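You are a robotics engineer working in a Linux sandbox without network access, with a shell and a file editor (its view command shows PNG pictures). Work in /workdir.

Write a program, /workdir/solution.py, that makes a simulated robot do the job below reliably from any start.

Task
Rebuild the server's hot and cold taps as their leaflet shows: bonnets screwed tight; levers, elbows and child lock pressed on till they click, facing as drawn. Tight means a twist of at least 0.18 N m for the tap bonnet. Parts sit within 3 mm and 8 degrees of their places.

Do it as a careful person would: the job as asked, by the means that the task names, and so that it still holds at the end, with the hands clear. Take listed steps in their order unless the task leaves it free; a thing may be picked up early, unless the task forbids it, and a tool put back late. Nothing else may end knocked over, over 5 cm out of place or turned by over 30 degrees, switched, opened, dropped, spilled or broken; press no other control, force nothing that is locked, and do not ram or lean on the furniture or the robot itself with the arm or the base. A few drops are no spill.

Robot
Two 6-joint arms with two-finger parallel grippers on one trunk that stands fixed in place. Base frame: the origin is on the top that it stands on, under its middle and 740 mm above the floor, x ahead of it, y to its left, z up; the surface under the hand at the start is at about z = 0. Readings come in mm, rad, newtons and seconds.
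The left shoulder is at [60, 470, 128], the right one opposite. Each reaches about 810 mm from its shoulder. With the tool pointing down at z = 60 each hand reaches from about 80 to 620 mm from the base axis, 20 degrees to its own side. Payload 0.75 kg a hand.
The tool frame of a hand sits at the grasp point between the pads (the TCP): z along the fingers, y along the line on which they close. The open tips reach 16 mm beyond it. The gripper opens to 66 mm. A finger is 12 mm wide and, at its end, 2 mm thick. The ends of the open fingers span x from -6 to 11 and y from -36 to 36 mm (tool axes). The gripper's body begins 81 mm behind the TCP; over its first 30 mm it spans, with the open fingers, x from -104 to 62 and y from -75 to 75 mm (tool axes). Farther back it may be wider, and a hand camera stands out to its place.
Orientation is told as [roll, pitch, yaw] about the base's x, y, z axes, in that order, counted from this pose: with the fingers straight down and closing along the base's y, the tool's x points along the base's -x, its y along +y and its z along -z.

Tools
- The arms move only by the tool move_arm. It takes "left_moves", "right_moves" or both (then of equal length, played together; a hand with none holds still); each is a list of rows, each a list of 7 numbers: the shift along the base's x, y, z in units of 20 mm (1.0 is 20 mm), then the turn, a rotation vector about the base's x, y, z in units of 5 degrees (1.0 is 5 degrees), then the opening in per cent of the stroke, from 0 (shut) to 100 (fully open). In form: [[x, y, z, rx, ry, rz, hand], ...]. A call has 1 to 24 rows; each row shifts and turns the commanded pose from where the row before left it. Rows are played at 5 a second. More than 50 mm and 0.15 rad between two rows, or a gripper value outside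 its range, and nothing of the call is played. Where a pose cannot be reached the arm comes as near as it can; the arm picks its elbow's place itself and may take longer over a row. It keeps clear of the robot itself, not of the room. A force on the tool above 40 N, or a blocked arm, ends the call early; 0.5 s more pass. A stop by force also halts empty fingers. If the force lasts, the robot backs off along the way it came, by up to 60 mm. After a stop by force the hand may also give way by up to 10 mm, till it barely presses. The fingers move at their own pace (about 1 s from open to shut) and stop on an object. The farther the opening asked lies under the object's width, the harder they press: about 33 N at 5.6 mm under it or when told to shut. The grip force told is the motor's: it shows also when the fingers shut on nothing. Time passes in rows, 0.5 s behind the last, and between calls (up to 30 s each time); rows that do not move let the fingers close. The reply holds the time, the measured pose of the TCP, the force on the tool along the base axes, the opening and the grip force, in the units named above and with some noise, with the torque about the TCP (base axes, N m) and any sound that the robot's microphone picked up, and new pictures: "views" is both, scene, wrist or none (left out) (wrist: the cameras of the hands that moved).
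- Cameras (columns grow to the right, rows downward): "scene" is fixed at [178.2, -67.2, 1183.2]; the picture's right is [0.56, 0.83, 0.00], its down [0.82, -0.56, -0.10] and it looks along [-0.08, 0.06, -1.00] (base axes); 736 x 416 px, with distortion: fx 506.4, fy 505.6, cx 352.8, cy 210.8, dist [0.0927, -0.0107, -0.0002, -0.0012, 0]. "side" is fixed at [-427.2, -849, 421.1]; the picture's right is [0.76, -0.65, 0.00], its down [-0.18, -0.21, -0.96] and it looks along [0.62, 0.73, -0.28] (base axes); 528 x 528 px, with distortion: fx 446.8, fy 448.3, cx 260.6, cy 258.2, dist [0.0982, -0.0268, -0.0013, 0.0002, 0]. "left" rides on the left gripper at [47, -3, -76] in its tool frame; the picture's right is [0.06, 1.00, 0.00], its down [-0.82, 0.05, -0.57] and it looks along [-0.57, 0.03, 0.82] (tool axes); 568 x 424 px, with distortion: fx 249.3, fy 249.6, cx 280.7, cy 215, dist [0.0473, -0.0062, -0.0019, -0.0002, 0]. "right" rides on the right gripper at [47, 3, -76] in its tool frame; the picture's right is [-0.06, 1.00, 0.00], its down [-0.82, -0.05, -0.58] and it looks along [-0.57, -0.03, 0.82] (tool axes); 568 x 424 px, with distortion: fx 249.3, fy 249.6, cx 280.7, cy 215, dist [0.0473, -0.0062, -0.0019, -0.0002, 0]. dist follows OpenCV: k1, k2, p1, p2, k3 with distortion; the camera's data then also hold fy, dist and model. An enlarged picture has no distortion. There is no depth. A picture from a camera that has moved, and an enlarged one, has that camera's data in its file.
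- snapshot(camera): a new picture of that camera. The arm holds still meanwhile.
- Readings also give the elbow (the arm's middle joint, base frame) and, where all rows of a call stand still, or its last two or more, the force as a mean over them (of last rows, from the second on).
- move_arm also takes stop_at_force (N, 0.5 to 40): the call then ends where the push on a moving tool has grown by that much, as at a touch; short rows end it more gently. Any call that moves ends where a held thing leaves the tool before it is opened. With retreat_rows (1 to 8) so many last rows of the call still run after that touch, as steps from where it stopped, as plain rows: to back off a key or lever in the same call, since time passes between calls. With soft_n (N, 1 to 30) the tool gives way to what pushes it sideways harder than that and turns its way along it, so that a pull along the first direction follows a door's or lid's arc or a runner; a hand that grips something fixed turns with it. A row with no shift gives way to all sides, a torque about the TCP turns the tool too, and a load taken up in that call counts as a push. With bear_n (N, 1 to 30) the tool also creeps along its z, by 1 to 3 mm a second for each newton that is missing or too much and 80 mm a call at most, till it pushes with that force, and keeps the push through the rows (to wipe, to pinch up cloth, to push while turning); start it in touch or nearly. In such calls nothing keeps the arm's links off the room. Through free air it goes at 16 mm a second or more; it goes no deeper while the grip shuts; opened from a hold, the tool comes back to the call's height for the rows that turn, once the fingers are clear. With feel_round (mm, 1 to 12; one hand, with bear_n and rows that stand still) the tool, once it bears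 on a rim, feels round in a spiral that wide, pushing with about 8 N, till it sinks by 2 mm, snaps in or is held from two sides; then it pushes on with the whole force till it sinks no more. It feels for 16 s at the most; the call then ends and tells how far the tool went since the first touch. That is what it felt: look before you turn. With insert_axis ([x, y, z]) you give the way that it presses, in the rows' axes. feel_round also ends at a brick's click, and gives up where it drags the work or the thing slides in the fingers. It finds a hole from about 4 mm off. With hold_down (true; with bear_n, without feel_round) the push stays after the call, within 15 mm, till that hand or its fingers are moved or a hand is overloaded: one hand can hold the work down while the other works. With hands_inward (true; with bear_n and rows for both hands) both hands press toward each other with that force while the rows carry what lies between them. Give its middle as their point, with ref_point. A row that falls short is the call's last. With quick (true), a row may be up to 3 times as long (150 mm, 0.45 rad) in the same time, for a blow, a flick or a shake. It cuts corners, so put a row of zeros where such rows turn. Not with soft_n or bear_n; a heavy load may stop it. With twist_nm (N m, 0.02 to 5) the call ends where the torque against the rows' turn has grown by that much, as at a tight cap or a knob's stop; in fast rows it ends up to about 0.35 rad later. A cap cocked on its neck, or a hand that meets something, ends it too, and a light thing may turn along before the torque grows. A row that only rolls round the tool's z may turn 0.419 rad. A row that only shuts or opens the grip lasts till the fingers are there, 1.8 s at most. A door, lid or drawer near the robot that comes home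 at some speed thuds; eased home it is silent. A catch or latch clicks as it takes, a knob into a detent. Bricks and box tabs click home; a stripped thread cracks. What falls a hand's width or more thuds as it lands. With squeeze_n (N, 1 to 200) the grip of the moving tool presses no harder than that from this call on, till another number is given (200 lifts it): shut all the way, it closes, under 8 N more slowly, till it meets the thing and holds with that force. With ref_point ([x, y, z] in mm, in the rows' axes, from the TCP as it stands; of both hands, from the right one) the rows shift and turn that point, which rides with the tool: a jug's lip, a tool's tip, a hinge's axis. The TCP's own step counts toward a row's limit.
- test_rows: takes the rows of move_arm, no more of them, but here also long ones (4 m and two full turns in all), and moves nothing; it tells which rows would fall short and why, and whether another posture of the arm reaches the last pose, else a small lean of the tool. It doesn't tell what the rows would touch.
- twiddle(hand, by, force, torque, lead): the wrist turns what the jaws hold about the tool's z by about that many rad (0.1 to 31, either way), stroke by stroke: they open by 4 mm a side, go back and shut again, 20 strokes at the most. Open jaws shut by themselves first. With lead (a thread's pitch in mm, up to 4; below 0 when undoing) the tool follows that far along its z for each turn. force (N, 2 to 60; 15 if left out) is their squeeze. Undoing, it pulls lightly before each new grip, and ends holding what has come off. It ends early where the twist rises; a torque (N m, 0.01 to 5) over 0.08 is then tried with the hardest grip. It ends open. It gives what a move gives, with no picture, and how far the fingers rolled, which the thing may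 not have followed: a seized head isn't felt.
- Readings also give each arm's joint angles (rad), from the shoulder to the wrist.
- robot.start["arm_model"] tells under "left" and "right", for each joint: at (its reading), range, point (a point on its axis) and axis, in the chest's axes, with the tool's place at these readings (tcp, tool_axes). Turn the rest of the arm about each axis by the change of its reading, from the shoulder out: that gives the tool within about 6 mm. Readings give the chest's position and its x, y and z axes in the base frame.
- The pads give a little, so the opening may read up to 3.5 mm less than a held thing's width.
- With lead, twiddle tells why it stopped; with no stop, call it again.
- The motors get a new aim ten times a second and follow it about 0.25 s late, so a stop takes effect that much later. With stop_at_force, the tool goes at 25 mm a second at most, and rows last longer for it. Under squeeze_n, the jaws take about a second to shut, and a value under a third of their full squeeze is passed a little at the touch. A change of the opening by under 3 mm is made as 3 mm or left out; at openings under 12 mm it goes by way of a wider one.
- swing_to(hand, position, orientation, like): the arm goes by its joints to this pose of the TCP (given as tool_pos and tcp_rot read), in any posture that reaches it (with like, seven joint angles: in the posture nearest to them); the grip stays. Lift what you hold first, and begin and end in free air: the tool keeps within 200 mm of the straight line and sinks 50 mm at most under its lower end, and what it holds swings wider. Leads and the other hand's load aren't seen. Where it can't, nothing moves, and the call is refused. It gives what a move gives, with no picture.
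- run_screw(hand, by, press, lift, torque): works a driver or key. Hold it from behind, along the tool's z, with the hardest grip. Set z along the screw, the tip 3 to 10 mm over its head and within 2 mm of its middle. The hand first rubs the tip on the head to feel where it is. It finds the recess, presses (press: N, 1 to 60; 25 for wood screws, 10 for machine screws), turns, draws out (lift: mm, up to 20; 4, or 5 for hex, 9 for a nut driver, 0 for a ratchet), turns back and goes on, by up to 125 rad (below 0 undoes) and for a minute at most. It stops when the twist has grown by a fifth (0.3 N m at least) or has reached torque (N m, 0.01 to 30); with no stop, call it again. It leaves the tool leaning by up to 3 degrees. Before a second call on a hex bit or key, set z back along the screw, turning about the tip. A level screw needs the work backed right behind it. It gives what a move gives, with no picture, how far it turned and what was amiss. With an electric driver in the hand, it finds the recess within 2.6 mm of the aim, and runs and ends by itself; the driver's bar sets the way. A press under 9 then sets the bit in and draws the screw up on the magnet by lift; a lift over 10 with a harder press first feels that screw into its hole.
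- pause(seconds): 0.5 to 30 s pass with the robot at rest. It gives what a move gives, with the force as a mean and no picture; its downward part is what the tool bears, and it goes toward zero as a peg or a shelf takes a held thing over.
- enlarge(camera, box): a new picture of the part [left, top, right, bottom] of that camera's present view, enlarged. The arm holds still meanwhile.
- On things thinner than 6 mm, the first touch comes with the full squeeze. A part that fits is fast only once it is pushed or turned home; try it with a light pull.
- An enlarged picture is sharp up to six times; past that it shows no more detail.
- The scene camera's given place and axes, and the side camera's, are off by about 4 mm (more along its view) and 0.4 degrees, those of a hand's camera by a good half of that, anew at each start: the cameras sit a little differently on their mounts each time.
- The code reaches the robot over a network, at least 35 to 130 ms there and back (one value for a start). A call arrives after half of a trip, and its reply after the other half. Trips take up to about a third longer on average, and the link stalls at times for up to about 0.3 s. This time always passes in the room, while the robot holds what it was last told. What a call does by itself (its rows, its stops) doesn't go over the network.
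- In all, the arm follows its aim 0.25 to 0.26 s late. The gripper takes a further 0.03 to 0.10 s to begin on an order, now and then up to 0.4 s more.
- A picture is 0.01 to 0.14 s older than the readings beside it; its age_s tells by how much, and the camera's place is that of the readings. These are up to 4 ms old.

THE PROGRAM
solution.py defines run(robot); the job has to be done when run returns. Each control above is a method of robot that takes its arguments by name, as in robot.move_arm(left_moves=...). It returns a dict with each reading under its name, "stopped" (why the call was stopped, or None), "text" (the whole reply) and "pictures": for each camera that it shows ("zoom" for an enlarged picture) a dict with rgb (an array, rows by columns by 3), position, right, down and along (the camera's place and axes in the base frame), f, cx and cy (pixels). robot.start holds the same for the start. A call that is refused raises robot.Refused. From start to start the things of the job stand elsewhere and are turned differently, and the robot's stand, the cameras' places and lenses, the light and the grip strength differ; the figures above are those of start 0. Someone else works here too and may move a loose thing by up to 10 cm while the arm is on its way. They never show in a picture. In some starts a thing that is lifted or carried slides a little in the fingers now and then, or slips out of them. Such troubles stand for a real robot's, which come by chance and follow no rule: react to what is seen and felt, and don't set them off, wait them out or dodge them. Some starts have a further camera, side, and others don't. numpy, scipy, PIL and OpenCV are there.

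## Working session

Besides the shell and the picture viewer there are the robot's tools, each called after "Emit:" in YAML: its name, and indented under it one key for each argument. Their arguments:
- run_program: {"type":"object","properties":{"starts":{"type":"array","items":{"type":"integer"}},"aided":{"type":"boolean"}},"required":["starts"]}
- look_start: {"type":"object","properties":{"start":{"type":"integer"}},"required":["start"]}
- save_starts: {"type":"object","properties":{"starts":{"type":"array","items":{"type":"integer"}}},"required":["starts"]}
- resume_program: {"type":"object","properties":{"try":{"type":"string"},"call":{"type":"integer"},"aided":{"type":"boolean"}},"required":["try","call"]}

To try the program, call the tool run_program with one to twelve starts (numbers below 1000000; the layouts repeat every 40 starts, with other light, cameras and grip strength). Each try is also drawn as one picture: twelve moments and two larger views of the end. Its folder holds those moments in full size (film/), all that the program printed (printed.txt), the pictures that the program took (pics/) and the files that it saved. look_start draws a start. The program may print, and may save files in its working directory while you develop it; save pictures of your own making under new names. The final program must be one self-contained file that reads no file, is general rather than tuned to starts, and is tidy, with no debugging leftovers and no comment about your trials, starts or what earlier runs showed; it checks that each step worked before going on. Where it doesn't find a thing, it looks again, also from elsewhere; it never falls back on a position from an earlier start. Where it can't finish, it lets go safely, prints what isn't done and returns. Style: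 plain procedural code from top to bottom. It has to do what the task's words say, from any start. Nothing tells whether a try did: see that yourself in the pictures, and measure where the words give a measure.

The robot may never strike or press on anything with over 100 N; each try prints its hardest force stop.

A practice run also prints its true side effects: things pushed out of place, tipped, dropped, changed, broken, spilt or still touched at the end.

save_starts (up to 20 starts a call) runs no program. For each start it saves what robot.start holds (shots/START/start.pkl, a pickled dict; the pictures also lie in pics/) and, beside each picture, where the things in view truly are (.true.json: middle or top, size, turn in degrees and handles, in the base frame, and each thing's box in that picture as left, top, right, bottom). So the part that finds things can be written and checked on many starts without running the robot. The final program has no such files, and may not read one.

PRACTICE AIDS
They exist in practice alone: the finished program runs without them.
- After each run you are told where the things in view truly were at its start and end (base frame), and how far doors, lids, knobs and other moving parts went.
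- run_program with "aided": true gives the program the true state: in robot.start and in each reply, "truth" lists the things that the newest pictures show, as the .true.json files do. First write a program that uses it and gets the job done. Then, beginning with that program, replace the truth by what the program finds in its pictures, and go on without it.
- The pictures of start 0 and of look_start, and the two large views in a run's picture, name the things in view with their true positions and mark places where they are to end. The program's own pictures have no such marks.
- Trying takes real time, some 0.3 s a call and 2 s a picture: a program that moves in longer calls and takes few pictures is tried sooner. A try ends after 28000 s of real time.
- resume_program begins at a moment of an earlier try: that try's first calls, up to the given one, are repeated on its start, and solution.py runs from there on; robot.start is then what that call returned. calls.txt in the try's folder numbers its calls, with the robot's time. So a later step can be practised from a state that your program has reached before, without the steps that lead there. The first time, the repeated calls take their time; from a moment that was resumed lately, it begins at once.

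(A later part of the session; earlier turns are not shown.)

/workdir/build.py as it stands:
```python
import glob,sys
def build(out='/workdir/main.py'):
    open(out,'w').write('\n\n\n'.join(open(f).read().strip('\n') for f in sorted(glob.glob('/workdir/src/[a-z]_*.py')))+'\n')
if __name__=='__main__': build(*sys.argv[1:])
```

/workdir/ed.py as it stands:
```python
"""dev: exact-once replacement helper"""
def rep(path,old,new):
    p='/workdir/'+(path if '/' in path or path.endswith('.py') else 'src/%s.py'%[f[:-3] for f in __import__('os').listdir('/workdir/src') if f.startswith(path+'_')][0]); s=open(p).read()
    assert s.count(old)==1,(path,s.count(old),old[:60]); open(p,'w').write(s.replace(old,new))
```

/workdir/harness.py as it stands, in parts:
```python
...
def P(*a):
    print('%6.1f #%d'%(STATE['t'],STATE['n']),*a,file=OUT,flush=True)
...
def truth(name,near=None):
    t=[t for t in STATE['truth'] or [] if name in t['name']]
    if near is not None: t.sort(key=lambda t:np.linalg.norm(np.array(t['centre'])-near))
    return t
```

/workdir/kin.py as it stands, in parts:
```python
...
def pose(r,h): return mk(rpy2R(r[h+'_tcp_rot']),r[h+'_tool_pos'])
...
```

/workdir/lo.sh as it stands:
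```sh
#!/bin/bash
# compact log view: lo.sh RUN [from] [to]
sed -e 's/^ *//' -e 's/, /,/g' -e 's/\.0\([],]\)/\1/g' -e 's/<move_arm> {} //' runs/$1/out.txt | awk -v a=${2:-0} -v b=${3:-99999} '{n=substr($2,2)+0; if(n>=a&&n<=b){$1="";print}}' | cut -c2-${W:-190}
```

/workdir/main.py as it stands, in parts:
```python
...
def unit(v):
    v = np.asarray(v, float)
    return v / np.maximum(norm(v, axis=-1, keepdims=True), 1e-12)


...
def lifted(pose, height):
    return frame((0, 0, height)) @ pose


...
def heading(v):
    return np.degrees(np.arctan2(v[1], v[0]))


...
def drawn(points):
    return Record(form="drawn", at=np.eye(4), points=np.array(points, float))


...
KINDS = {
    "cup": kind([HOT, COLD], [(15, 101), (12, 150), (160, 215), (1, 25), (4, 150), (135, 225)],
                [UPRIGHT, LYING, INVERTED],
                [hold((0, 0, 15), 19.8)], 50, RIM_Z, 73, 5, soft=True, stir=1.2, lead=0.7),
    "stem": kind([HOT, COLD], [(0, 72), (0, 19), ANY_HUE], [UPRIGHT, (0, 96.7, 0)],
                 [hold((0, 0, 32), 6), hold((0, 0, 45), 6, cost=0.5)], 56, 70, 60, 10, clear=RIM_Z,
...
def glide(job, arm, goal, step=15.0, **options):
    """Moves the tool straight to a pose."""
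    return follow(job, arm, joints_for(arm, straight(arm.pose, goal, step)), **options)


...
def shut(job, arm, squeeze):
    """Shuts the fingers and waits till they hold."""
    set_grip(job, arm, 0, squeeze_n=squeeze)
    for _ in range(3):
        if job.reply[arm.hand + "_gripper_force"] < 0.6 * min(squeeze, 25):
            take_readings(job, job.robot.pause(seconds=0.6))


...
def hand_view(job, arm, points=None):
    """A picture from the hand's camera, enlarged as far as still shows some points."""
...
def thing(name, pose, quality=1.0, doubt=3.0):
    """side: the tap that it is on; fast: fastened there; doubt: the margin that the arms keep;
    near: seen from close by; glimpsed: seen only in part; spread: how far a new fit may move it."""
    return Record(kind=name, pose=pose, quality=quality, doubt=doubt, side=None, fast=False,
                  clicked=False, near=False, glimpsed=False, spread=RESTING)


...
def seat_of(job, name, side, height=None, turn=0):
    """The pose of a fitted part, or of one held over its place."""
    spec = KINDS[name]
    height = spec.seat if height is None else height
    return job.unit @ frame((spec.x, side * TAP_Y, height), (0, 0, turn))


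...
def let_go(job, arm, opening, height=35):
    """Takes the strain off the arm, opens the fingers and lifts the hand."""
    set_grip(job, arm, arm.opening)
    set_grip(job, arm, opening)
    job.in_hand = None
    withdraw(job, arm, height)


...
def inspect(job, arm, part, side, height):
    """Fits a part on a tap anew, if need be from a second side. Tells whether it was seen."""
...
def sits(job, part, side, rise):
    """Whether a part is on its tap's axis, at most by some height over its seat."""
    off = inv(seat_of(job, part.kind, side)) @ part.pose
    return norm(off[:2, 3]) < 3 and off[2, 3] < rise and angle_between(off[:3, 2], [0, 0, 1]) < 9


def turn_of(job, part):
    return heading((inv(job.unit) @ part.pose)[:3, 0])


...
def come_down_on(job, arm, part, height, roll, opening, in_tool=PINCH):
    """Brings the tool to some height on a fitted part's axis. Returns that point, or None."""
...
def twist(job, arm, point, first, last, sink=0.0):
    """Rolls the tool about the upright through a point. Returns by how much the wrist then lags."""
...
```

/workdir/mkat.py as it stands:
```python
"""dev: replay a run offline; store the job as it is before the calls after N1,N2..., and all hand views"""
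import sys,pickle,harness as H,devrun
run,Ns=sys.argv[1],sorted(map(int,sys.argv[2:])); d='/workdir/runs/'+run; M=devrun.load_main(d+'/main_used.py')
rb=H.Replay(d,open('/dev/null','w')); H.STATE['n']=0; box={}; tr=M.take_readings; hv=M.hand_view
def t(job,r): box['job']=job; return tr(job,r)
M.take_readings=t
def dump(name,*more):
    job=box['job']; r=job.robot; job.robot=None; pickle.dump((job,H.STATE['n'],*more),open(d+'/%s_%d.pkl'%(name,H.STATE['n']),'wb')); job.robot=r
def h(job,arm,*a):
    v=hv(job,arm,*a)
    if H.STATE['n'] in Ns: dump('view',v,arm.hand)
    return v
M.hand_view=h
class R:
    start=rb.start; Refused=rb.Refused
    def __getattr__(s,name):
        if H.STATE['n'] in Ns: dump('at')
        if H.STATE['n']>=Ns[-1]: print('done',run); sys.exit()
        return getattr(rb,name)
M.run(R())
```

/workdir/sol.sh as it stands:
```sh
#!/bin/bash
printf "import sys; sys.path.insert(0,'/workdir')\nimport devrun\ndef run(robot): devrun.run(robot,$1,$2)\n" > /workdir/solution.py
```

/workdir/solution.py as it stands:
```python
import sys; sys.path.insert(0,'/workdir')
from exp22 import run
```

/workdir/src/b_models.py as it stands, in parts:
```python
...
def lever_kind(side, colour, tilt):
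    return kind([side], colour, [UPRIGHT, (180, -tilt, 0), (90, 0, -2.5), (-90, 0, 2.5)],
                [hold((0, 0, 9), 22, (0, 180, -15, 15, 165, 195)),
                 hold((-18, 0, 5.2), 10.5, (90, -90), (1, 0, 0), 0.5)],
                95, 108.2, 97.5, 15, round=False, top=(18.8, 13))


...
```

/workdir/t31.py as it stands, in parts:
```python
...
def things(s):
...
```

```bash
cd /workdir && cat devrun.py; W=150 ./lo.sh 061_start1068 790 900
```

```text
"""dev only: runs main.run with event logging"""
import sys; sys.path.insert(0,'/workdir')
import harness as H, numpy as np, pickle, os, traceback, time, shutil, importlib.util
from harness import P
NAMES={'cup':'valve cup','stem':'valve stem','spring':'valve spring','ring':'sealing ring','bonnet':'tap bonnet','elbow':'inlet elbow','red lever':'red tap lever','blue lever':'blue tap lever','lock':'child lock button'}
LOOKS=45
def r1(v): return np.round(np.asarray(v,float),1).tolist()
def r0(v): return np.round(np.asarray(v,float)).astype(int).tolist()
def instrument(M,d='.',save=True):
    os.makedirs(d+'/fits',exist_ok=True); S=H.STATE; last={}; HELD=open(d+'/held.pkl','wb')
    def wrap(name,after=None,before=None):
        f=getattr(M,name,None)
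        if f is None: return
        def g(*a,**k):
            b=before(*a,**k) if before else None
            r=f(*a,**k)
            if after:
                try: after(r,b,*a,**k)
                except Exception as e: P('logerr',name,repr(e))
            return r
        setattr(M,name,g)
    def pic(view,shape,pose,screens=()):
        S['k']+=1
        if save: H.cv2.imwrite(d+'/fits/%03d.jpg'%S['k'],H.draw(M,view,shape,pose,screens,step=2),[H.cv2.IMWRITE_JPEG_QUALITY,85])
        return 'pic%d'%S['k']
    def TT(kind,near):
        t=H.truth(NAMES[kind],near)[:1]
        return 'TRUE %s z%s yaw%d tilt%d'%(r0(t[0]['centre'][:2]),r0(t[0]['foot_top_z']),t[0]['yaw'],t[0]['tilt']) if t else ''
    def desc(p): return '%s%s q%.2f%s%s'%(p.kind,r0(M.place_of(p)),p.quality,'' if p.pose[2,2]>.95 else ' up%.1f'%p.pose[2,2],'n' if p.near else '')
    wrap('hand_view',lambda r,b,*a,**k:last.update(view=r))
    wrap('locate',lambda r,b,*a,**k:last.update(loc=r))
    wrap('fit',lambda r,b,*a,**k:last.update(fit=r,q=max(last.get('q',0),r.quality)))
    wrap('colour_share',lambda r,b,*a,**k:last.update(col=r))
    wrap('calibrate',lambda r,b,job:P('CALIB',r,r1(job.unit[:3,3]),[r1(np.degrees(a.offsets)) for a in job.arms]))
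    wrap('search',lambda r,b,job,names,*a:P('SEARCHED',names if len(names)==1 else 'all','missing',M.missing(job,names),[desc(p) for p in job.things if p.side is None and (p.quality<.7 if len(names)>1 else p.kind in names)]))
    wrap('look_closer',lambda r,b,job,part,arm=None:P(' closer',desc(part),'->',[desc(p) for p in M.loose(job,part.kind)],pic(last['view'],M.SHAPES[part.kind],min(M.loose(job,part.kind)+[part],key=lambda p:M.norm(M.place_of(p)-M.place_of(part))+20*(p is part)).pose)))
    wrap('move_part',lambda r,b,job,plan:r or P('MOVE FAILED'),lambda job,plan:P('==',desc(plan.part),'side',plan.target.side,plan.arm.hand,'cost %.1f %.1f'%(plan.cost,plan.way.cost),'sort',r0(plan.way.sort),'q',r1(M.joints_for(plan.arm,plan.part.pose@plan.way.grip))))
    wrap('look_at_part',lambda r,b,job,arm,part,*a:P('  look',r,'q%.2f col%.2f'%(last['loc'].quality,last.get('col',0)),'d',r1(M.place_of(part)-b),pic(last['view'],M.SHAPES[part.kind],last['loc'].pose)),lambda job,arm,part,*a:M.place_of(part))
    wrap('close_on',lambda r,b,job,plan:P('  grip w%.1f f%.1f'%(plan.arm.width,job.reply[plan.arm.hand+'_gripper_force']),'miss',r1(M.miss(plan.arm,plan.start))))
    def lih(r,b,job,plan,*a):
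        arm=plan.arm; A=M.frame(M.PINCH); dd=M.six_of(M.inv(A)@plan.held@M.inv(b)@A); pose=arm.pose@plan.held
        v=last['view']; pickle.dump(dict(n=S['n'],kind=plan.part.kind,way=plan.way,pose=arm.pose,width=arm.width,before=b,after=plan.held,ok=bool(r),png=H.cv2.imencode('.png',v.rgb)[1],mask=H.cv2.imencode('.png',v.mask)[1],f=v.f,centre=v.centre,cam=v.pose),HELD); HELD.flush()
        P('  held' if r else '  NOT HELD','q%.2f w%.1f'%(last['q'],arm.width),'d',r1(dd[:3]),r0(np.degrees(dd[3:])),pic(last['view'],M.held_shapes(arm,plan)[0],pose),'' if r else TT(plan.part.kind,pose[:3,3]))
    wrap('look_in_hand',lih,lambda job,plan,*a:(last.update(q=0),plan.held)[1])
    wrap('unit_shift',lambda r,b,job,view,point,*a:last.update(us='us q%.2f %s'%(last['fit'].quality,r1(M.apply(r,point)-point))))
    wrap('stir_down',lambda r,b,job,arm,start,goal,*a:P('  lowered',r,last.get('us'),'from',b[0],'to',r1(M.apply(arm.pose,M.PINCH)-M.apply(goal,M.PINCH)),'dF',r0(np.array(job.reply[arm.hand+'_ft_force'])-b[1]),'w%.1f'%arm.width,'lean',int(M.angle_between(goal[:3,2],[0,0,-1]))),lambda job,arm,start,*a:(r1(M.apply(arm.pose,M.PINCH)-M.apply(start,M.PINCH)),np.array(job.reply[arm.hand+'_ft_force'])))
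    def ins(r,b,job,arm,part,side,*a):
        o=M.inv(M.seat_of(job,part.kind,side))@part.pose
        P('  INSPECT',part.kind,side,r,'q%.2f col%.2f'%(part.quality,last.get('col',0)),r1(o[:3,3]),'tilt%d turn%d'%(M.angle_between(o[:3,2],[0,0,1]),M.heading(o[:3,0])),last.get('us'),pic(last['view'],M.SHAPES[part.kind],part.pose,M.placed(M.UNIT,job.unit)),TT(part.kind,part.pose[:3,3]))
    wrap('inspect',ins)
    wrap('come_down_on',lambda r,b,job,arm,part,h,roll,*a:P('  down on',part.kind,arm.hand,'h%.1f roll%d'%(h,roll),r is not None,last.get('us')))
    def tw(r,b,job,arm,point,first,lastr,*a):
        if abs(first-lastr)>6 or r>.012: P('   twist %d..%d lag %.3f w%.1f'%(first,lastr,r,arm.width),job.reply[arm.hand+'_torque'],r1(M.apply(arm.pose,M.PINCH)-point))
    wrap('twist',tw)
    wrap('set_grip',lambda r,b,job,arm,o,**k:abs(o-35.4)<.5 and k and P('  light grip w%.1f f%.1f'%(arm.width,job.reply[arm.hand+'_gripper_force'])))
    wrap('settle',lambda r,b,job,arm,goal,*a:a==(0.45,0.9) and P('  ring at',r1(M.apply(arm.pose,M.PINCH)-M.apply(goal,M.PINCH)),'lean',int(M.angle_between(goal[:3,2],[0,0,-1])),'w%.1f'%arm.width,last.get('us')))
    def pl(r,b,job,arm,*a,**k):
        if last.get('pressing'): P('    play',r,'tipz %.1f'%M.apply(arm.pose,M.TIP)[2],job.reply[arm.hand+'_ft_force']) if len(a[0])==11 else None
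    wrap('play',pl)
    wrap('press',lambda r,b,job,part:(last.update(pressing=0),P('  PRESSED',part.kind,r,'clicked',part.clicked)),lambda *a:last.update(pressing=1))
    wrap('screw_down',lambda r,b,job,part:P('  SCREWED',r))
    wrap('put_back',None,lambda job,plan:P('PUT BACK',plan.part.kind))
    wrap('put_down',lambda r,b,job,plan:r and P('  put down',r0(job.things[-1].pose[:3,3]),TT(plan.part.kind,job.things[-1].pose[:3,3])))
    wrap('lower',lambda r,b,job,plan,goal,attempt:(r is None or r>=3.2) and P('  STUCK',plan.part.kind,r and round(r,1),'attempt',attempt))
    wrap('feel_way_in',lambda r,b,job,arm:P('  FELT',r1(arm.pose[:3,3]),arm.order_known,'w%.1f'%arm.width))
    wrap('fasten',lambda r,b,job,part:r or P('FASTEN FAILED',part.kind,part.side))
    wrap('assemble',lambda r,b,job:P('ASSEMBLED',r))
    wrap('confirm',lambda r,b,job,view,part:P('CONFIRM',desc(part),'q%.2f'%last['loc'].quality,last['loc'].count,pic(view,M.SHAPES[part.kind],last['loc'].pose)))
    wrap('look_for_strays',None,lambda job,arm,name:P('STRAYS',name))
    def guard(job,arm,point,distance,*a):
        last['far']=last.get('far',0)+(distance==150)
        if last['far']>LOOKS: raise RuntimeError('dev: search too long')
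    wrap('go_look',None,guard)
    wrap('hook_out',lambda r,b,job,plan:P('HOOKED',r,r0(M.place_of(plan.target.hooked)),TT('spring',M.place_of(plan.target.hooked))),lambda job,plan:P('  hook at',r1(M.place_of(plan.target.hooked)),TT('spring',M.place_of(plan.target.hooked))))
    wrap('settle',lambda r,b,job,arm,goal,*a:r or P('  settle failed',r1(M.miss(arm,goal)),r1(arm.q),job.reply[arm.hand+'_ft_force']))
    def ck(job,name):
        rb=job.robot; job.robot=None; pickle.dump((job,S['n']),open(d+'/ck_%s.pkl'%name.replace(' ',''),'wb')); job.robot=rb; P('STEP',name,'cpu %d'%time.process_time())
    ktd=M.kinds_to_do
    def kinds(job):
        t=ktd(job)
        if t and t[0]!=last.get('step'): last['step']=t[0]; ck(job,t[0])
        return [] if t and t[0]==H.STATE.get('stop') else t
    M.kinds_to_do=kinds
def load_main(path):
    spec=importlib.util.spec_from_file_location('M',path); M=importlib.util.module_from_spec(spec); spec.loader.exec_module(M); return M
def upgrade(M,job,name):
    order=list(M.KINDS); job.in_hand=None
    for t in job.things:
        t.glimpsed=False
        if not hasattr(t,'fast'): t.fast=t.side is not None and order.index(t.kind)<order.index(name); t.clicked=False
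def run(robot,resume=None,stop=None):
    shutil.copy('/workdir/main.py','main_used.py'); M=load_main('main_used.py')
    robot=H.Proxy(robot); instrument(M); H.STATE['stop']=stop
    try:
        if resume:
            f='at_%d'%resume[2] if len(resume)==3 else 'ck_'+resume[1].replace(' ','')
            job,n=pickle.load(open('/workdir/runs/%s/%s.pkl'%(resume[0],f),'rb')); job.robot=robot; H.STATE['n']=n; upgrade(M,job,resume[1])
            if os.path.exists('/workdir/hook.py'): exec(open('/workdir/hook.py').read(),dict(M=M,job=job,P=P,np=np))
            print(M.assemble(job)); M.stand_back(job)
        else: M.run(robot)
    except Exception:
        e=traceback.format_exc(); P('DEV ABORT' if 'dev: ' in e[-60:] else e); print(e[-40:] if 'dev: ' in e[-60:] else e[-400:])
    P('END cpu %d'%time.process_time())
#792 down on elbow right h32.0 roll0 True us q0.70 [0.2,-0.1,-0.3]
#794 play True tipz 101.0 [-6.6,-10.7,-5]
#795 heard: snap
#795 play True tipz 91.6 [4.6,5.6,-0.9]
#796 PRESSED elbow True clicked True
#799 INSPECT elbow 1 True q0.81 col1.00 [-0.4,-0.3,0.9] tilt0 turn0 us q0.69 [0.2,0.2,-0.5] pic117 TRUE [414,-12] z[64,92] yaw-90 tilt0
#799 STEP red lever cpu 181
#802 closer red lever[210,-319,13] q0.92 -> ['red lever[212,-321,13] q1.06n'] pic118
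#802 == red lever[212,-321,13] q1.06n side 1 right cost 0.9 0.5 sort [0,0,0] q [0.9,-0.2,2.5,-0,0.8,-1.2]
#805 look True q0.89 col1.00 d [0.2,0.3,0.7] pic119
#807 look True q0.87 col1.00 d [-0.2,0,0.1] pic120
#810 grip w20.5 f12.0 miss [1.3,1]
#813 held q0.88 w20.5 d [0.2,0.1,-0.6] [0,0,-1] pic121
#817 held q0.90 w20.5 d [-0,-0.1,-0] [0,0,0] pic122
#819 held q0.88 w20.5 d [0,0.1,0] [0,0,0] pic123
#824 lowered True us q0.79 [-0.3,-0,0.4] from [-0.3,0.4,0.8] to [-1,-0.2,1] dF [-2,-3,-3] w20.1 lean 0
#830 INSPECT red lever 1 True q0.70 col1.00 [-0.8,2.1,-1.2] tilt5 turn9 us q0.70 [0.1,-0.1,-0] pic124 TRUE [319,-14] z[86,127] yaw-82 tilt14
#835 down on red lever right h7.8 roll-49 True us q0.83 [0.1,-0.1,0.3]
#838 twist -49..-59 lag 0.009 w21.4 [0.05,-0.08,0.01] [0.5,0.2,-1.7]
#844 INSPECT red lever 1 True q0.70 col0.99 [-0.6,1.1,0.1] tilt2 turn-3 us q0.70 [0.1,-0,0.7] pic125 TRUE [318,-9] z[85,127] yaw-98 tilt15
#851 down on red lever right h9.1 roll-62 True us q0.79 [-0.1,0.2,0.9]
#859 INSPECT red lever 1 True q0.70 col0.97 [-0,1.6,0.3] tilt1 turn0 us q0.71 [0.1,-0.2,-0] pic126 TRUE [318,-10] z[84,128] yaw-94 tilt17
#869 down on red lever right h22.8 roll0 True us q0.78 [-0.1,-0.4,0.8]
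#871 play True tipz 114.9 [-2.8,-4.5,-5.3]
#872 play True tipz 115.6 [-2.4,-2.2,-2.9]
#873 heard: snap
#873 play True tipz 117.8 [-3.2,-7.3,-5.9]
#874 PRESSED red lever True clicked True
#877 INSPECT red lever 1 True q0.86 col1.00 [-0.2,0.1,-1] tilt0 turn-12 us q0.67 [0.2,0.5,-0.1] pic127 TRUE [322,-8] z[95,121] yaw-102 tilt0
#877 FASTEN FAILED red lever 1
#880 INSPECT red lever 1 True q0.87 col1.00 [-0.2,0.2,-1] tilt0 turn-12 us q0.72 [0.1,0.4,0.9] pic128 TRUE [322,-8] z[95,121] yaw-102 tilt0
#883 INSPECT red lever 1 True q0.87 col1.00 [-0.2,0.2,-1.1] tilt0 turn-12 us q0.73 [0,-0.1,0.2] pic129 TRUE [322,-8] z[95,121] yaw-102 tilt0
#883 FASTEN FAILED red lever 1
#886 INSPECT red lever 1 True q0.87 col1.00 [-0.2,0.2,-1] tilt0 turn-12 us q0.72 [-0.4,-0.5,-1] pic130 TRUE [322,-8] z[95,121] yaw-102 tilt0
#889 INSPECT red lever 1 True q0.86 col1.00 [-0.2,0.2,-1.1] tilt0 turn-12 us q0.72 [-0.2,-0.2,-0.1] pic131 TRUE [322,-8] z[95,121] yaw-102 tilt0
#889 FASTEN FAILED red lever 1
#892 INSPECT red lever 1 True q0.86 col1.00 [-0.2,0.1,-1] tilt0 turn-12 us q0.72 [0.1,0.1,0.7] pic132 TRUE [322,-8] z[95,121] yaw-102 tilt0
#895 INSPECT red lever 1 True q0.87 col1.00 [-0.2,0.2,-1] tilt0 turn-12 us q0.72 [0.1,0.1,-0.3] pic133 TRUE [322,-8] z[95,121] yaw-102 tilt0
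#895 FASTEN FAILED red lever 1
#898 INSPECT red lever 1 True q0.85 col1.00 [-0.2,0.2,-1] tilt0 turn-12 us q0.72 [-0,0,0.6] pic134 TRUE [322,-8] z[95,121] yaw-102 tilt0
#898 ASSEMBLED The red lever would not go home.
#900 END cpu 199
```

```bash
cd /workdir && sed -i 's/95, 108.2, 97.5, 15/95, 108.2, 97, 15/' src/b_models.py && python build.py && time ./py mkat.py 061_start1068 802 824 877 2>&1 | tail -2; ls runs/061_start1068/; cat hook.py 2>/dev/null; sed -n 800,803p runs/061_start1068/calls.txt | cut -c1-150; sed -n 876,879p runs/061_start1068/calls.txt | cut -c1-150
```

```text
done 061_start1068
__pycache__
at_802.pkl
at_824.pkl
at_877.pkl
calls.pkl
calls.txt
ck_bonnet.pkl
ck_cup.pkl
ck_elbow.pkl
ck_redlever.pkl
ck_ring.pkl
ck_spring.pkl
ck_stem.pkl
film
film.png
fits
held.pkl
main_used.py
out.txt
pics
printed.txt
scans.pkl
solution.py
view_802.pkl
view_877.pkl
800 1188.9 s swing_to
801 1192.6 s move_arm
802 1192.6 s enlarge
803 1194.0 s swing_to
876 1290.0 s move_arm
877 1290.0 s enlarge
878 1291.8 s swing_to
879 1293.1 s move_arm
real	2m56.653s
user	2m56.190s
sys	0m0.203s
```

```bash
cd /workdir && cat > hook.py <<'EOF'
import harness as H
part=[p for p in job.things if p.kind=='red lever'][0]; arm=job.arms[1]; spec=M.KINDS[part.kind]; way=spec.holds[0]
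M.inspect(job,arm,part,1,95)
turn=M.turn_of(job,part); last=M.heading(job.unit[:3,0])-M.heading(part.pose[:3,3]-arm.shoulder); first=last+turn
point=M.come_down_on(job,arm,part,9,first,34)
M.shut(job,arm,200); M.twist(job,arm,point,first,last); M.let_go(job,arm,34)
M.inspect(job,arm,part,1,95)
turn=M.turn_of(job,part); first=last+turn
point=M.come_down_on(job,arm,part,9,first,34)
M.shut(job,arm,200); start=arm.pose
for h in (6,12,18,24,30,40):
    r=M.glide(job,arm,M.lifted(start,h),2,free=False); P('pull',h,r,round(arm.pose[2,3]-start[2,3],1),arm.width,job.reply['right_ft_force'],job.reply['text'][-150:])
M.hand_view(job,arm); P(H.truth('red tap lever',point)[:1],H.truth('valve stem',point)[:1])
raise RuntimeError('dev: stop')
EOF
./sol.sh "('061_start1068','red lever',877)" None
```

```text
(no output)
```

Emit:
resume_program:
  try: "runs/061_start1068"
  call: 877
  aided: true

```text
start 1068: the program ran to its end; ended at 1290 s after 0 calls; force stops 0; side effects: none; picture: runs/063_start1068/film.png
truly, at the start (base frame, mm): valve cup middle [317.0, 204.0, 10.0], turned -70.0 degrees; valve stem middle [203.0, 165.0, 26.0], turned -93.0 degrees; valve spring middle [420.0, 321.0, 8.0], turned 113.0 degrees; sealing ring middle [389.0, 238.0, 21.0], turned -60.0 degrees; valve cup middle [195.0, -166.0, 10.0], turned 20.0 degrees; valve stem middle [472.0, -37.0, 26.0], turned 105.0 degrees; valve spring middle [154.0, -86.0, 8.0], turned 129.0 degrees; sealing ring middle [349.0, -344.0, 21.0], turned -109.0 degrees; tap bonnet middle [255.0, 196.0, 12.0], turned 58.0 degrees; red tap lever middle [213.0, -320.0, 13.0], turned 45.0 degrees; inlet elbow middle [171.0, -7.0, 8.0], turned 71.0 degrees; tap bonnet middle [122.0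, -258.0, 12.0], turned -170.0 degrees; blue tap lever middle [263.0, -15.0, 10.0], turned -46.0 degrees; inlet elbow middle [498.0, -258.0, 8.0], turned 49.0 degrees; child lock button middle [302.0, -439.0, 7.0], turned 134.0 degrees; tap parts block middle [413.0, 197.0, 10.0], turned -60.0 degrees
truly, at the end (base frame, mm): valve cup middle [342.0, -12.0, 60.0], turned -85.0 degrees; valve stem middle [343.0, -12.0, 82.0], turned -102.0 degrees; valve spring middle [344.0, -12.0, 81.0], turned 64.0 degrees; sealing ring middle [341.0, -12.0, 69.0], turned -30.0 degrees; valve cup middle [342.0, -108.0, 60.0], turned 8.0 degrees; valve stem middle [341.0, -109.0, 82.0], turned 124.0 degrees; valve spring middle [342.0, -109.0, 81.0], turned 103.0 degrees; sealing ring middle [341.0, -108.0, 69.0], turned -61.0 degrees; tap bonnet middle [342.0, -12.0, 83.0], turned 57.0 degrees; red tap lever middle [322.0, -8.0, 108.0], turned -102.0 degrees; inlet elbow middle [414.0, -108.0, 78.0], turned -89.0 degrees; tap bonnet middle [342.0, -108.0, 83.0], turned 153.0 degrees; blue tap lever middle [263.0, -15.0, 10.0], turned -46.0 degrees; inlet elbow middle [414.0, -12.0, 78.0], turned -90.0 degrees; child lock button middle [302.0, -439.0, 7.0], turned 134.0 degrees; tap parts block middle [413.0, 197.0, 10.0], turned -60.0 degrees
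Traceback (most recent call last):
  File "/workdir/devrun.py", line 98, in run
    if os.path.exists('/workdir/hook.py'): exec(open('/workdir/hook.py').read(),dict(M=M,job=job,P=P,np=np))
                                           ~~~~^^^^^^^^^^^^^^^^^^^^^^^^^^^^^^^^^^^^^^^^^^^^^^^^^^^^^^^^^^^^^
  File "<string>", line 2, in <module>
IndexError: list index out of range
```

```bash
cd /workdir && sed -i "s/^part=\[p for p in job.things if p.kind=='red lever'\]\[0\];/part=M.thing('red lever',M.seat_of(job,'red lever',1,95,-12)); part.side=1; part.doubt=.5; job.things.append(part);/" hook.py
```

```text
(no output)
```

Emit:
resume_program:
  try: "runs/061_start1068"
  call: 877
  aided: true

```text
start 1068: the program ran to its end; ended at 1331 s after 34 calls; force stops 0; side effects: wt lever hot is still touched; picture: runs/064_start1068/film.png
truly, at the start (base frame, mm): valve cup middle [317.0, 204.0, 10.0], turned -70.0 degrees; valve stem middle [203.0, 165.0, 26.0], turned -93.0 degrees; valve spring middle [420.0, 321.0, 8.0], turned 113.0 degrees; sealing ring middle [389.0, 238.0, 21.0], turned -60.0 degrees; valve cup middle [195.0, -166.0, 10.0], turned 20.0 degrees; valve stem middle [472.0, -37.0, 26.0], turned 105.0 degrees; valve spring middle [154.0, -86.0, 8.0], turned 129.0 degrees; sealing ring middle [349.0, -344.0, 21.0], turned -109.0 degrees; tap bonnet middle [255.0, 196.0, 12.0], turned 58.0 degrees; red tap lever middle [213.0, -320.0, 13.0], turned 45.0 degrees; inlet elbow middle [171.0, -7.0, 8.0], turned 71.0 degrees; tap bonnet middle [122.0, -258.0, 12.0], turned -170.0 degrees; blue tap lever middle [263.0, -15.0, 10.0], turned -46.0 degrees; inlet elbow middle [498.0, -258.0, 8.0], turned 49.0 degrees; child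 lock button middle [302.0, -439.0, 7.0], turned 134.0 degrees; tap parts block middle [413.0, 197.0, 10.0], turned -60.0 degrees
truly, at the end (base frame, mm): sealing ring middle [341.0, -12.0, 69.0], turned -30.0 degrees; valve stem middle [341.0, -109.0, 82.0], turned 124.0 degrees; sealing ring middle [341.0, -108.0, 69.0], turned -61.0 degrees; tap bonnet middle [342.0, -12.0, 83.0], turned 57.0 degrees; red tap lever middle [323.0, -8.0, 150.0], turned -102.0 degrees; inlet elbow middle [414.0, -108.0, 78.0], turned -89.0 degrees; tap bonnet middle [342.0, -108.0, 83.0], turned 153.0 degrees; blue tap lever middle [263.0, -15.0, 10.0], turned -46.0 degrees; inlet elbow middle [414.0, -12.0, 78.0], turned -90.0 degrees; child lock button middle [302.0, -439.0, 7.0], turned 134.0 degrees; tap parts block middle [413.0, 197.0, 10.0], turned -60.0 degrees; tap leaflet middle [648.0, -17.0, 133.0], turned -92.0 degrees; tap parts block middle [365.0, -299.0, 10.0], turned -109.0 degrees
14, in <module>
RuntimeError: dev: stop
```

```bash
cd /workdir && cut -c1-330 runs/064_start1068/out.txt
```

```text
1292.7 #880   INSPECT red lever 1 True q0.86 col1.00 [-0.2, 0.2, -1.1] tilt0 turn-12 us q0.72 [0.1, 0.2, 0.7] pic1 TRUE [322, -8] z[95, 121] yaw-102 tilt0
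1302.7 #887   down on red lever right h9.0 roll-71 True us q0.75 [-0.1, 0.3, 0.6]
1304.9 #889    twist -71..-58 lag -0.016 w20.8 [0.26, -0.25, -0.26] [-0.1, -0.3, -0.8]
1311.5 #895   INSPECT red lever 1 True q0.86 col1.00 [-0.1, 0.3, -1.0] tilt0 turn-12 us q0.73 [-0.1, -0.2, 0.1] pic2 TRUE [322, -8] z[95, 121] yaw-102 tilt0
1321.4 #903   down on red lever right h9.0 roll-71 True us q0.76 [-0.2, 0.1, 0.7]
1324.0 #905   <move_arm> {} heard: pop
1324.0 #905 pull 6 True 5.6 21.1 [-4.6, -7.3, -5.7] n about the tool's z of: [1.745, -4.189]
chest position: [-0.0, 0.1, 128.0]
chest axes: [[1.0, 0.0, 0.0], [0.0, 1.0, 0.0], [0.0, 0.0, 1.0]]
heard: pop
1325.4 #906 pull 12 True 13.9 21.1 [-9.4, -14.6, -4.2] allow a turn about the tool's z of: [1.745, -4.189]
chest position: [-0.0, 0.1, 128.0]
chest axes: [[1.0, 0.0, 0.0], [0.0, 1.0, 0.0], [0.0, 0.0, 1.0]]
1326.5 #907 pull 18 True 17.8 21.1 [-8.5, -13.9, -5.1] allow a turn about the tool's z of: [1.745, -4.189]
chest position: [-0.0, 0.1, 128.0]
chest axes: [[1.0, 0.0, 0.0], [0.0, 1.0, 0.0], [0.0, 0.0, 1.0]]
1327.9 #908 pull 24 True 22.9 21.1 [-8.7, -14.2, -5.1] allow a turn about the tool's z of: [1.745, -4.189]
chest position: [-0.0, 0.1, 128.0]
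chest axes: [[1.0, 0.0, 0.0], [0.0, 1.0, 0.0], [0.0, 0.0, 1.0]]
1329.3 #909 pull 30 True 31.2 21.1 [-10.0, -16.1, -6.9] allow a turn about the tool's z of: [1.745, -4.189]
chest position: [-0.0, 0.1, 128.0]
chest axes: [[1.0, 0.0, 0.0], [0.0, 1.0, 0.0], [0.0, 0.0, 1.0]]
1330.8 #910 pull 40 True 42.2 21.1 [-10.6, -16.9, -7.2] allow a turn about the tool's z of: [1.745, -4.189]
chest position: [-0.0, 0.1, 128.0]
chest axes: [[1.0, 0.0, 0.0], [0.0, 1.0, 0.0], [0.0, 0.0, 1.0]]
1330.8 #911 [{'name': 'red tap lever', 'centre': [323.0, -8.0, 150.0], 'size': [26.0, 63.0, 26.0], 'yaw': -102.0, 'tilt': 1, 'foot_top_z': [137.0, 163.0]}] [{'name': 'valve stem', 'centre': [341.0, -109.0, 82.0], 'size': [14.0, 14.0, 52.0], 'yaw': 124.0, 'tilt': 0, 'foot_top_z': [56.0, 108.0]}]
1330.8 #911 DEV ABORT
1330.8 #911 END cpu 3
```

```bash
cd /workdir && cat > tmp/e.py <<'EOF'
from ed import rep
rep('k','''def align(job, part):
    """Turns a lever or an elbow on its post till it faces as drawn."""
''','''def pull_loose(job, arm):
    """Grips a part that has clicked on, and pulls till it gives."""
    shut(job, arm, 200)
    start = arm.pose
    for height in range(4, 20, 3):
        if arm.pose[2, 3] < start[2, 3] + 3:
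            glide(job, arm, lifted(start, height), 3, free=False)


def facing_right(job, part):
    return KINDS[part.kind].round or abs(turn_of(job, part)) < (6.5 if part.clicked else 2.5)


def align(job, part):
    """Turns a lever or an elbow on its post till it faces as drawn."""
''')
rep('k','''        turn = turn_of(job, part)
        if abs(turn) < 2.5:
            return True
        last =''','''        if facing_right(job, part):
            return True
        turn = turn_of(job, part)
        last =''')
rep('k','''            shut(job, arm, min(spec.squeeze, 10))
            twist(job, arm, point, first, last)
''','''            if part.clicked:
                pull_loose(job, arm)
                point, part.clicked = point + [0, 0, 2.5], False
            else:
                shut(job, arm, min(spec.squeeze, 10))
            twist(job, arm, point, first, last)
''')
rep('k','''    for _ in range(3):
        if not (part.clicked or spec.round or align(job, part)):
            return False
''','''    for _ in range(4):
        if not align(job, part):
            return False
''')
rep('k','''        if part.clicked or (pushes == 3 and sits(job, part, part.side, 1.3)):
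            return spec.round or abs(turn_of(job, part)) < 8
    return False''','''        part.clicked = part.clicked or (pushes >= 3 and sits(job, part, part.side, 1.3))
        if part.clicked and facing_right(job, part):
            return True
    return False''')
EOF
./py tmp/e.py && python build.py && cat > hook.py <<'EOF'
part=M.thing('red lever',M.seat_of(job,'red lever',1,95,-12)); part.side=1; part.doubt=.5; part.clicked=True; job.things.append(part)
EOF
./sol.sh "('061_start1068','red lever',877)" None
```

```text
(no output)
```

Emit:
resume_program:
  try: "runs/061_start1068"
  call: 877
  aided: true

```text
start 1068: the program ran to its end; ended at 1568 s after 184 calls; force stops 0; side effects: none; picture: runs/065_start1068/film.png
truly, at the start (base frame, mm): valve cup middle [317.0, 204.0, 10.0], turned -70.0 degrees; valve stem middle [203.0, 165.0, 26.0], turned -93.0 degrees; valve spring middle [420.0, 321.0, 8.0], turned 113.0 degrees; sealing ring middle [389.0, 238.0, 21.0], turned -60.0 degrees; valve cup middle [195.0, -166.0, 10.0], turned 20.0 degrees; valve stem middle [472.0, -37.0, 26.0], turned 105.0 degrees; valve spring middle [154.0, -86.0, 8.0], turned 129.0 degrees; sealing ring middle [349.0, -344.0, 21.0], turned -109.0 degrees; tap bonnet middle [255.0, 196.0, 12.0], turned 58.0 degrees; red tap lever middle [213.0, -320.0, 13.0], turned 45.0 degrees; inlet elbow middle [171.0, -7.0, 8.0], turned 71.0 degrees; tap bonnet middle [122.0, -258.0, 12.0], turned -170.0 degrees; blue tap lever middle [263.0, -15.0, 10.0], turned -46.0 degrees; inlet elbow middle [498.0, -258.0, 8.0], turned 49.0 degrees; child lock button middle [302.0, -439.0, 7.0], turned 134.0 degrees; tap parts block middle [413.0, 197.0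, 10.0], turned -60.0 degrees
truly, at the end (base frame, mm): sealing ring middle [341.0, -12.0, 69.0], turned -30.0 degrees; sealing ring middle [341.0, -108.0, 69.0], turned -61.0 degrees; tap bonnet middle [342.0, -12.0, 83.0], turned 57.0 degrees; red tap lever middle [322.0, -13.0, 108.0], turned -89.0 degrees; inlet elbow middle [414.0, -108.0, 78.0], turned -89.0 degrees; tap bonnet middle [342.0, -108.0, 83.0], turned 153.0 degrees; blue tap lever middle [321.0, -108.0, 104.0], turned -90.0 degrees; inlet elbow middle [414.0, -12.0, 78.0], turned -90.0 degrees; child lock button middle [342.0, -12.0, 121.0], turned -167.0 degrees; tap parts block middle [365.0, -299.0, 10.0], turned -109.0 degrees
None
```

```bash
cd /workdir && W=170 ./lo.sh 065_start1068
```

```text
#877 STEP red lever cpu 0
#883 down on red lever right h9.0 roll-70 True us q0.76 [-0.2,0.3,0.9]
#886 heard: pop
#887 twist -70..-58 lag 0.001 w21.1 [0.32,-0.14,-0.03] [-0.3,-0.9,2]
#893 INSPECT red lever 1 True q0.87 col1.00 [0.2,0.3,1.4] tilt5 turn2 us q0.71 [0.1,-0.4,0.1] pic1 TRUE [321,-13] z[92,124] yaw-88 tilt6
#899 down on red lever right h10.4 roll-56 True us q0.80 [-0.3,-0.2,-0.8]
#908 INSPECT red lever 1 True q0.87 col1.00 [0.2,0.2,1.4] tilt5 turn0 us q0.72 [-0.1,-0.3,-0.1] pic2 TRUE [321,-12] z[92,124] yaw-90 tilt6
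#918 down on red lever right h22.8 roll0 True us q0.79 [-0.1,-0.1,0.5]
#920 play True tipz 118.8 [-2.6,-4.6,0.7]
#921 heard: snap
#921 play True tipz 117.8 [-2.7,-6.7,-1.4]
#922 PRESSED red lever True clicked True
#925 INSPECT red lever 1 True q0.87 col1.00 [-0.3,0.3,-1] tilt0 turn1 us q0.74 [0.1,-0.1,0.6] pic3 TRUE [322,-13] z[95,121] yaw-89 tilt0
#925 STEP blue lever cpu 5
#931 closer blue lever[264,-16,9] q0.86 -> ['blue lever[263,-17,10] q1.14n'] pic4
#931 == blue lever[263,-17,10] q1.14n side None left cost 6.9 2.3 sort [0,30,0] q [-1.3,0.8,1.1,0.5,1.4,1.2]
#935 look True q0.97 col1.00 d [-0.3,-0.4,0.4] pic5
#937 look True q0.94 col1.00 d [-0.4,-0.2,-0.4] pic6
#943 grip w21.1 f12.6 miss [1.3,0.9]
#946 held q0.96 w21.1 d [0.2,0.1,-0.2] [-1,0,2] pic7
#949 held q0.97 w21.1 d [0,0.1,-0.1] [0,0,0] pic8
#955 put down [190,-2,0] TRUE [181,-17] z[0,19] yaw-29 tilt0
#962 closer blue lever[180,-20,10] q1.00 -> ['blue lever[182,-17,9] q1.10n'] pic9
#962 == blue lever[182,-17,9] q1.10n side -1 right cost 0.4 0.2 sort [0,0,0] q [1.3,0.6,1.4,-0,1.1,-0]
#965 look True q0.92 col1.00 d [-0.2,0.2,0.4] pic10
#967 look True q0.91 col1.00 d [-0.4,-0.2,-0.4] pic11
#974 grip w21.1 f12.7 miss [1.8,0.8]
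#977 held q0.94 w21.1 d [-0.1,0.1,-0.3] [-1,0,0] pic12
#980 held q0.89 w21.1 d [0.1,0.1,-0.2] [0,0,0] pic13
#982 held q0.88 w21.1 d [-0.2,-0.1,0.3] [0,0,0] pic14
#984 lowered True us q0.84 [0.6,0.2,0.1] from [0.1,0.5,0.9] to [-1.3,-0.6,-0.4] dF [10,13,9] w21.1 lean 0
#990 INSPECT blue lever -1 True q0.87 col1.00 [0.3,0.8,0.9] tilt6 turn4 us q0.78 [0.8,0.2,-0] pic15 TRUE [321,-109] z[92,117] yaw-86 tilt6
#997 down on blue lever right h9.9 roll-48 True us q0.81 [0.4,0,0.3]
#1005 INSPECT blue lever -1 True q0.92 col1.00 [0.2,0.3,0.8] tilt5 turn0 us q0.77 [0.7,0,0.3] pic16 TRUE [321,-108] z[92,117] yaw-90 tilt6
#1010 down on blue lever right h22.8 roll0 True us q0.80 [0.5,-0.1,0.7]
#1012 heard: snap
#1012 play True tipz 113.2 [2.1,2.7,11.5]
#1013 PRESSED blue lever True clicked True
#1016 INSPECT blue lever -1 True q0.83 col0.99 [-0.2,0.2,-1.2] tilt0 turn0 us q0.80 [0.7,-0.1,0.4] pic17 TRUE [321,-108] z[95,114] yaw-90 tilt0
#1016 STEP lock cpu 46
#1019 closer lock[297,-440,7] q0.86 -> ['lock[301,-442,7] q1.14n'] pic18
#1019 == lock[301,-442,7] q1.14n side 1 right cost 0.6 0.3 sort [0,0,0] q [0.1,-0.1,2.4,-0,0.8,0.1]
#1022 look True q0.95 col1.00 d [-0.5,0.6,0.4] pic19
#1024 look True q0.92 col1.00 d [-0.1,-0.2,0.4] pic20
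#1028 grip w17.5 f9.4 miss [0.5,0.2]
#1031 held q0.90 w17.5 d [-0.1,0,-0.1] [0,0,0] pic21
#1034 held q0.90 w17.5 d [0.1,-0.1,0.1] [0,0,0] pic22
#1036 held q0.94 w17.5 d [-0.1,0,-0] [0,0,0] pic23
#1038 lowered True us q0.80 [-0.2,0.2,0.6] from [-0.2,0.2,1] to [0.1,0.5,-1.4] dF [18,29,6] w17.5 lean 0
#1044 INSPECT lock 1 True q0.81 col0.97 [-0.4,-0.4,2.2] tilt0 turn0 us q0.83 [0.1,-0.1,-0.3] pic24 TRUE [342,-12] z[115,129] yaw-167 tilt0
#1053 down on lock right h17.6 roll0 True us q0.78 [0.3,-0.3,0.7]
#1055 heard: snap
#1055 play True tipz 127.7 [3.2,5.5,-0.3]
#1056 PRESSED lock True clicked True
#1059 INSPECT lock 1 True q0.81 col0.97 [-0.3,-0.1,0.8] tilt0 turn0 us q0.84 [0.1,-0.1,-0.1] pic25 TRUE [342,-12] z[114,128] yaw-167 tilt0
#1059 ASSEMBLED None
#1061 END cpu 49
```

```bash
cd /workdir && rm hook.py; grep -n "meet the robot" runs/061_start1075/out.txt | head -8 | cut -c1-400; grep -c "meet the robot" runs/061_start1075/out.txt; python - <<'EOF'
import re
L=open('/workdir/runs/061_start1075/out.txt').read().splitlines()
i=[k for k,l in enumerate(L) if 'meet the robot' in l][0]
for l in L[max(0,i-6):i+14]: print(l[:260])
EOF
```

```text
3: 383.5 #179   <move_arm> {} left hand out of reach, approached as far as the arm can: row 7 (row 7: the arm would meet the robot's body; short by 5.0 mm and 0.0 rad)
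4: 392.1 #184   <move_arm> {} left hand out of reach, approached as far as the arm can: row 1 (row 1: the arm would meet the robot's body; short by 5.0 mm and 0.0 rad)
5: 405.8 #192   <move_arm> {} left hand out of reach, approached as far as the arm can: row 1 (row 1: the arm would meet the robot's body; short by 6.0 mm and 0.0 rad)
6: 407.6 #194   <move_arm> {} left hand out of reach, approached as far as the arm can: row 1 (row 1: the arm would meet the robot's body; short by 6.0 mm and 0.017 rad)
8: 423.4 #203   <move_arm> {} left hand out of reach, approached as far as the arm can: row 1 (row 1: the arm would meet the robot's body; short by 9.0 mm and 0.0 rad)
10: 424.6 #205   <move_arm> {} left hand out of reach, approached as far as the arm can: row 1 (row 1: the arm would meet the robot's body; short by 7.0 mm and 0.017 rad)
12: 431.6 #210   <move_arm> {} left hand out of reach, approached as far as the arm can: row 1 (row 1: the arm would meet the robot's body; short by 7.0 mm and 0.017 rad)
14: 437.9 #215   <move_arm> {} left hand out of reach, approached as far as the arm can: row 1 (row 1: the arm would meet the robot's body; short by 7.0 mm and 0.017 rad)
17
  55.7 #32 CALIB True [297.8, -58.2, 0.0] [[-1.1, 0.7, -0.5, 4.2, -0.9, 3.3], [-0.4, 0.7, -0.7, 0.9, -0.9, 3.3]]
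  98.8 #54  closer spring[160, -241, 7] q0.50 -> ['spring[319, -236, 7] q0.79'] pic1
 383.5 #179   <move_arm> {} left hand out of reach, approached as far as the arm can: row 7 (row 7: the arm would meet the robot's body; short by 5.0 mm and 0.0 rad)
 392.1 #184   <move_arm> {} left hand out of reach, approached as far as the arm can: row 1 (row 1: the arm would meet the robot's body; short by 5.0 mm and 0.0 rad)
 405.8 #192   <move_arm> {} left hand out of reach, approached as far as the arm can: row 1 (row 1: the arm would meet the robot's body; short by 6.0 mm and 0.0 rad)
 407.6 #194   <move_arm> {} left hand out of reach, approached as far as the arm can: row 1 (row 1: the arm would meet the robot's body; short by 6.0 mm and 0.017 rad)
 422.3 #202 REFUSED swing_to it found no way there; nothing moved
 423.4 #203   <move_arm> {} left hand out of reach, approached as far as the arm can: row 1 (row 1: the arm would meet the robot's body; short by 9.0 mm and 0.0 rad)
 423.4 #204 REFUSED swing_to it found no way there; nothing moved
 424.6 #205   <move_arm> {} left hand out of reach, approached as far as the arm can: row 1 (row 1: the arm would meet the robot's body; short by 7.0 mm and 0.017 rad)
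 430.1 #209 REFUSED swing_to it found no way there; nothing moved
 431.6 #210   <move_arm> {} left hand out of reach, approached as far as the arm can: row 1 (row 1: the arm would meet the robot's body; short by 7.0 mm and 0.017 rad)
 435.4 #214 REFUSED swing_to it found no way there; nothing moved
 437.9 #215   <move_arm> {} left hand out of reach, approached as far as the arm can: row 1 (row 1: the arm would meet the robot's body; short by 7.0 mm and 0.017 rad)
 441.0 #219 REFUSED swing_to it found no way there; nothing moved
 442.8 #220   <move_arm> {} left hand out of reach, approached as far as the arm can: row 1 (row 1: the arm would meet the robot's body; short by 7.0 mm and 0.017 rad)
```

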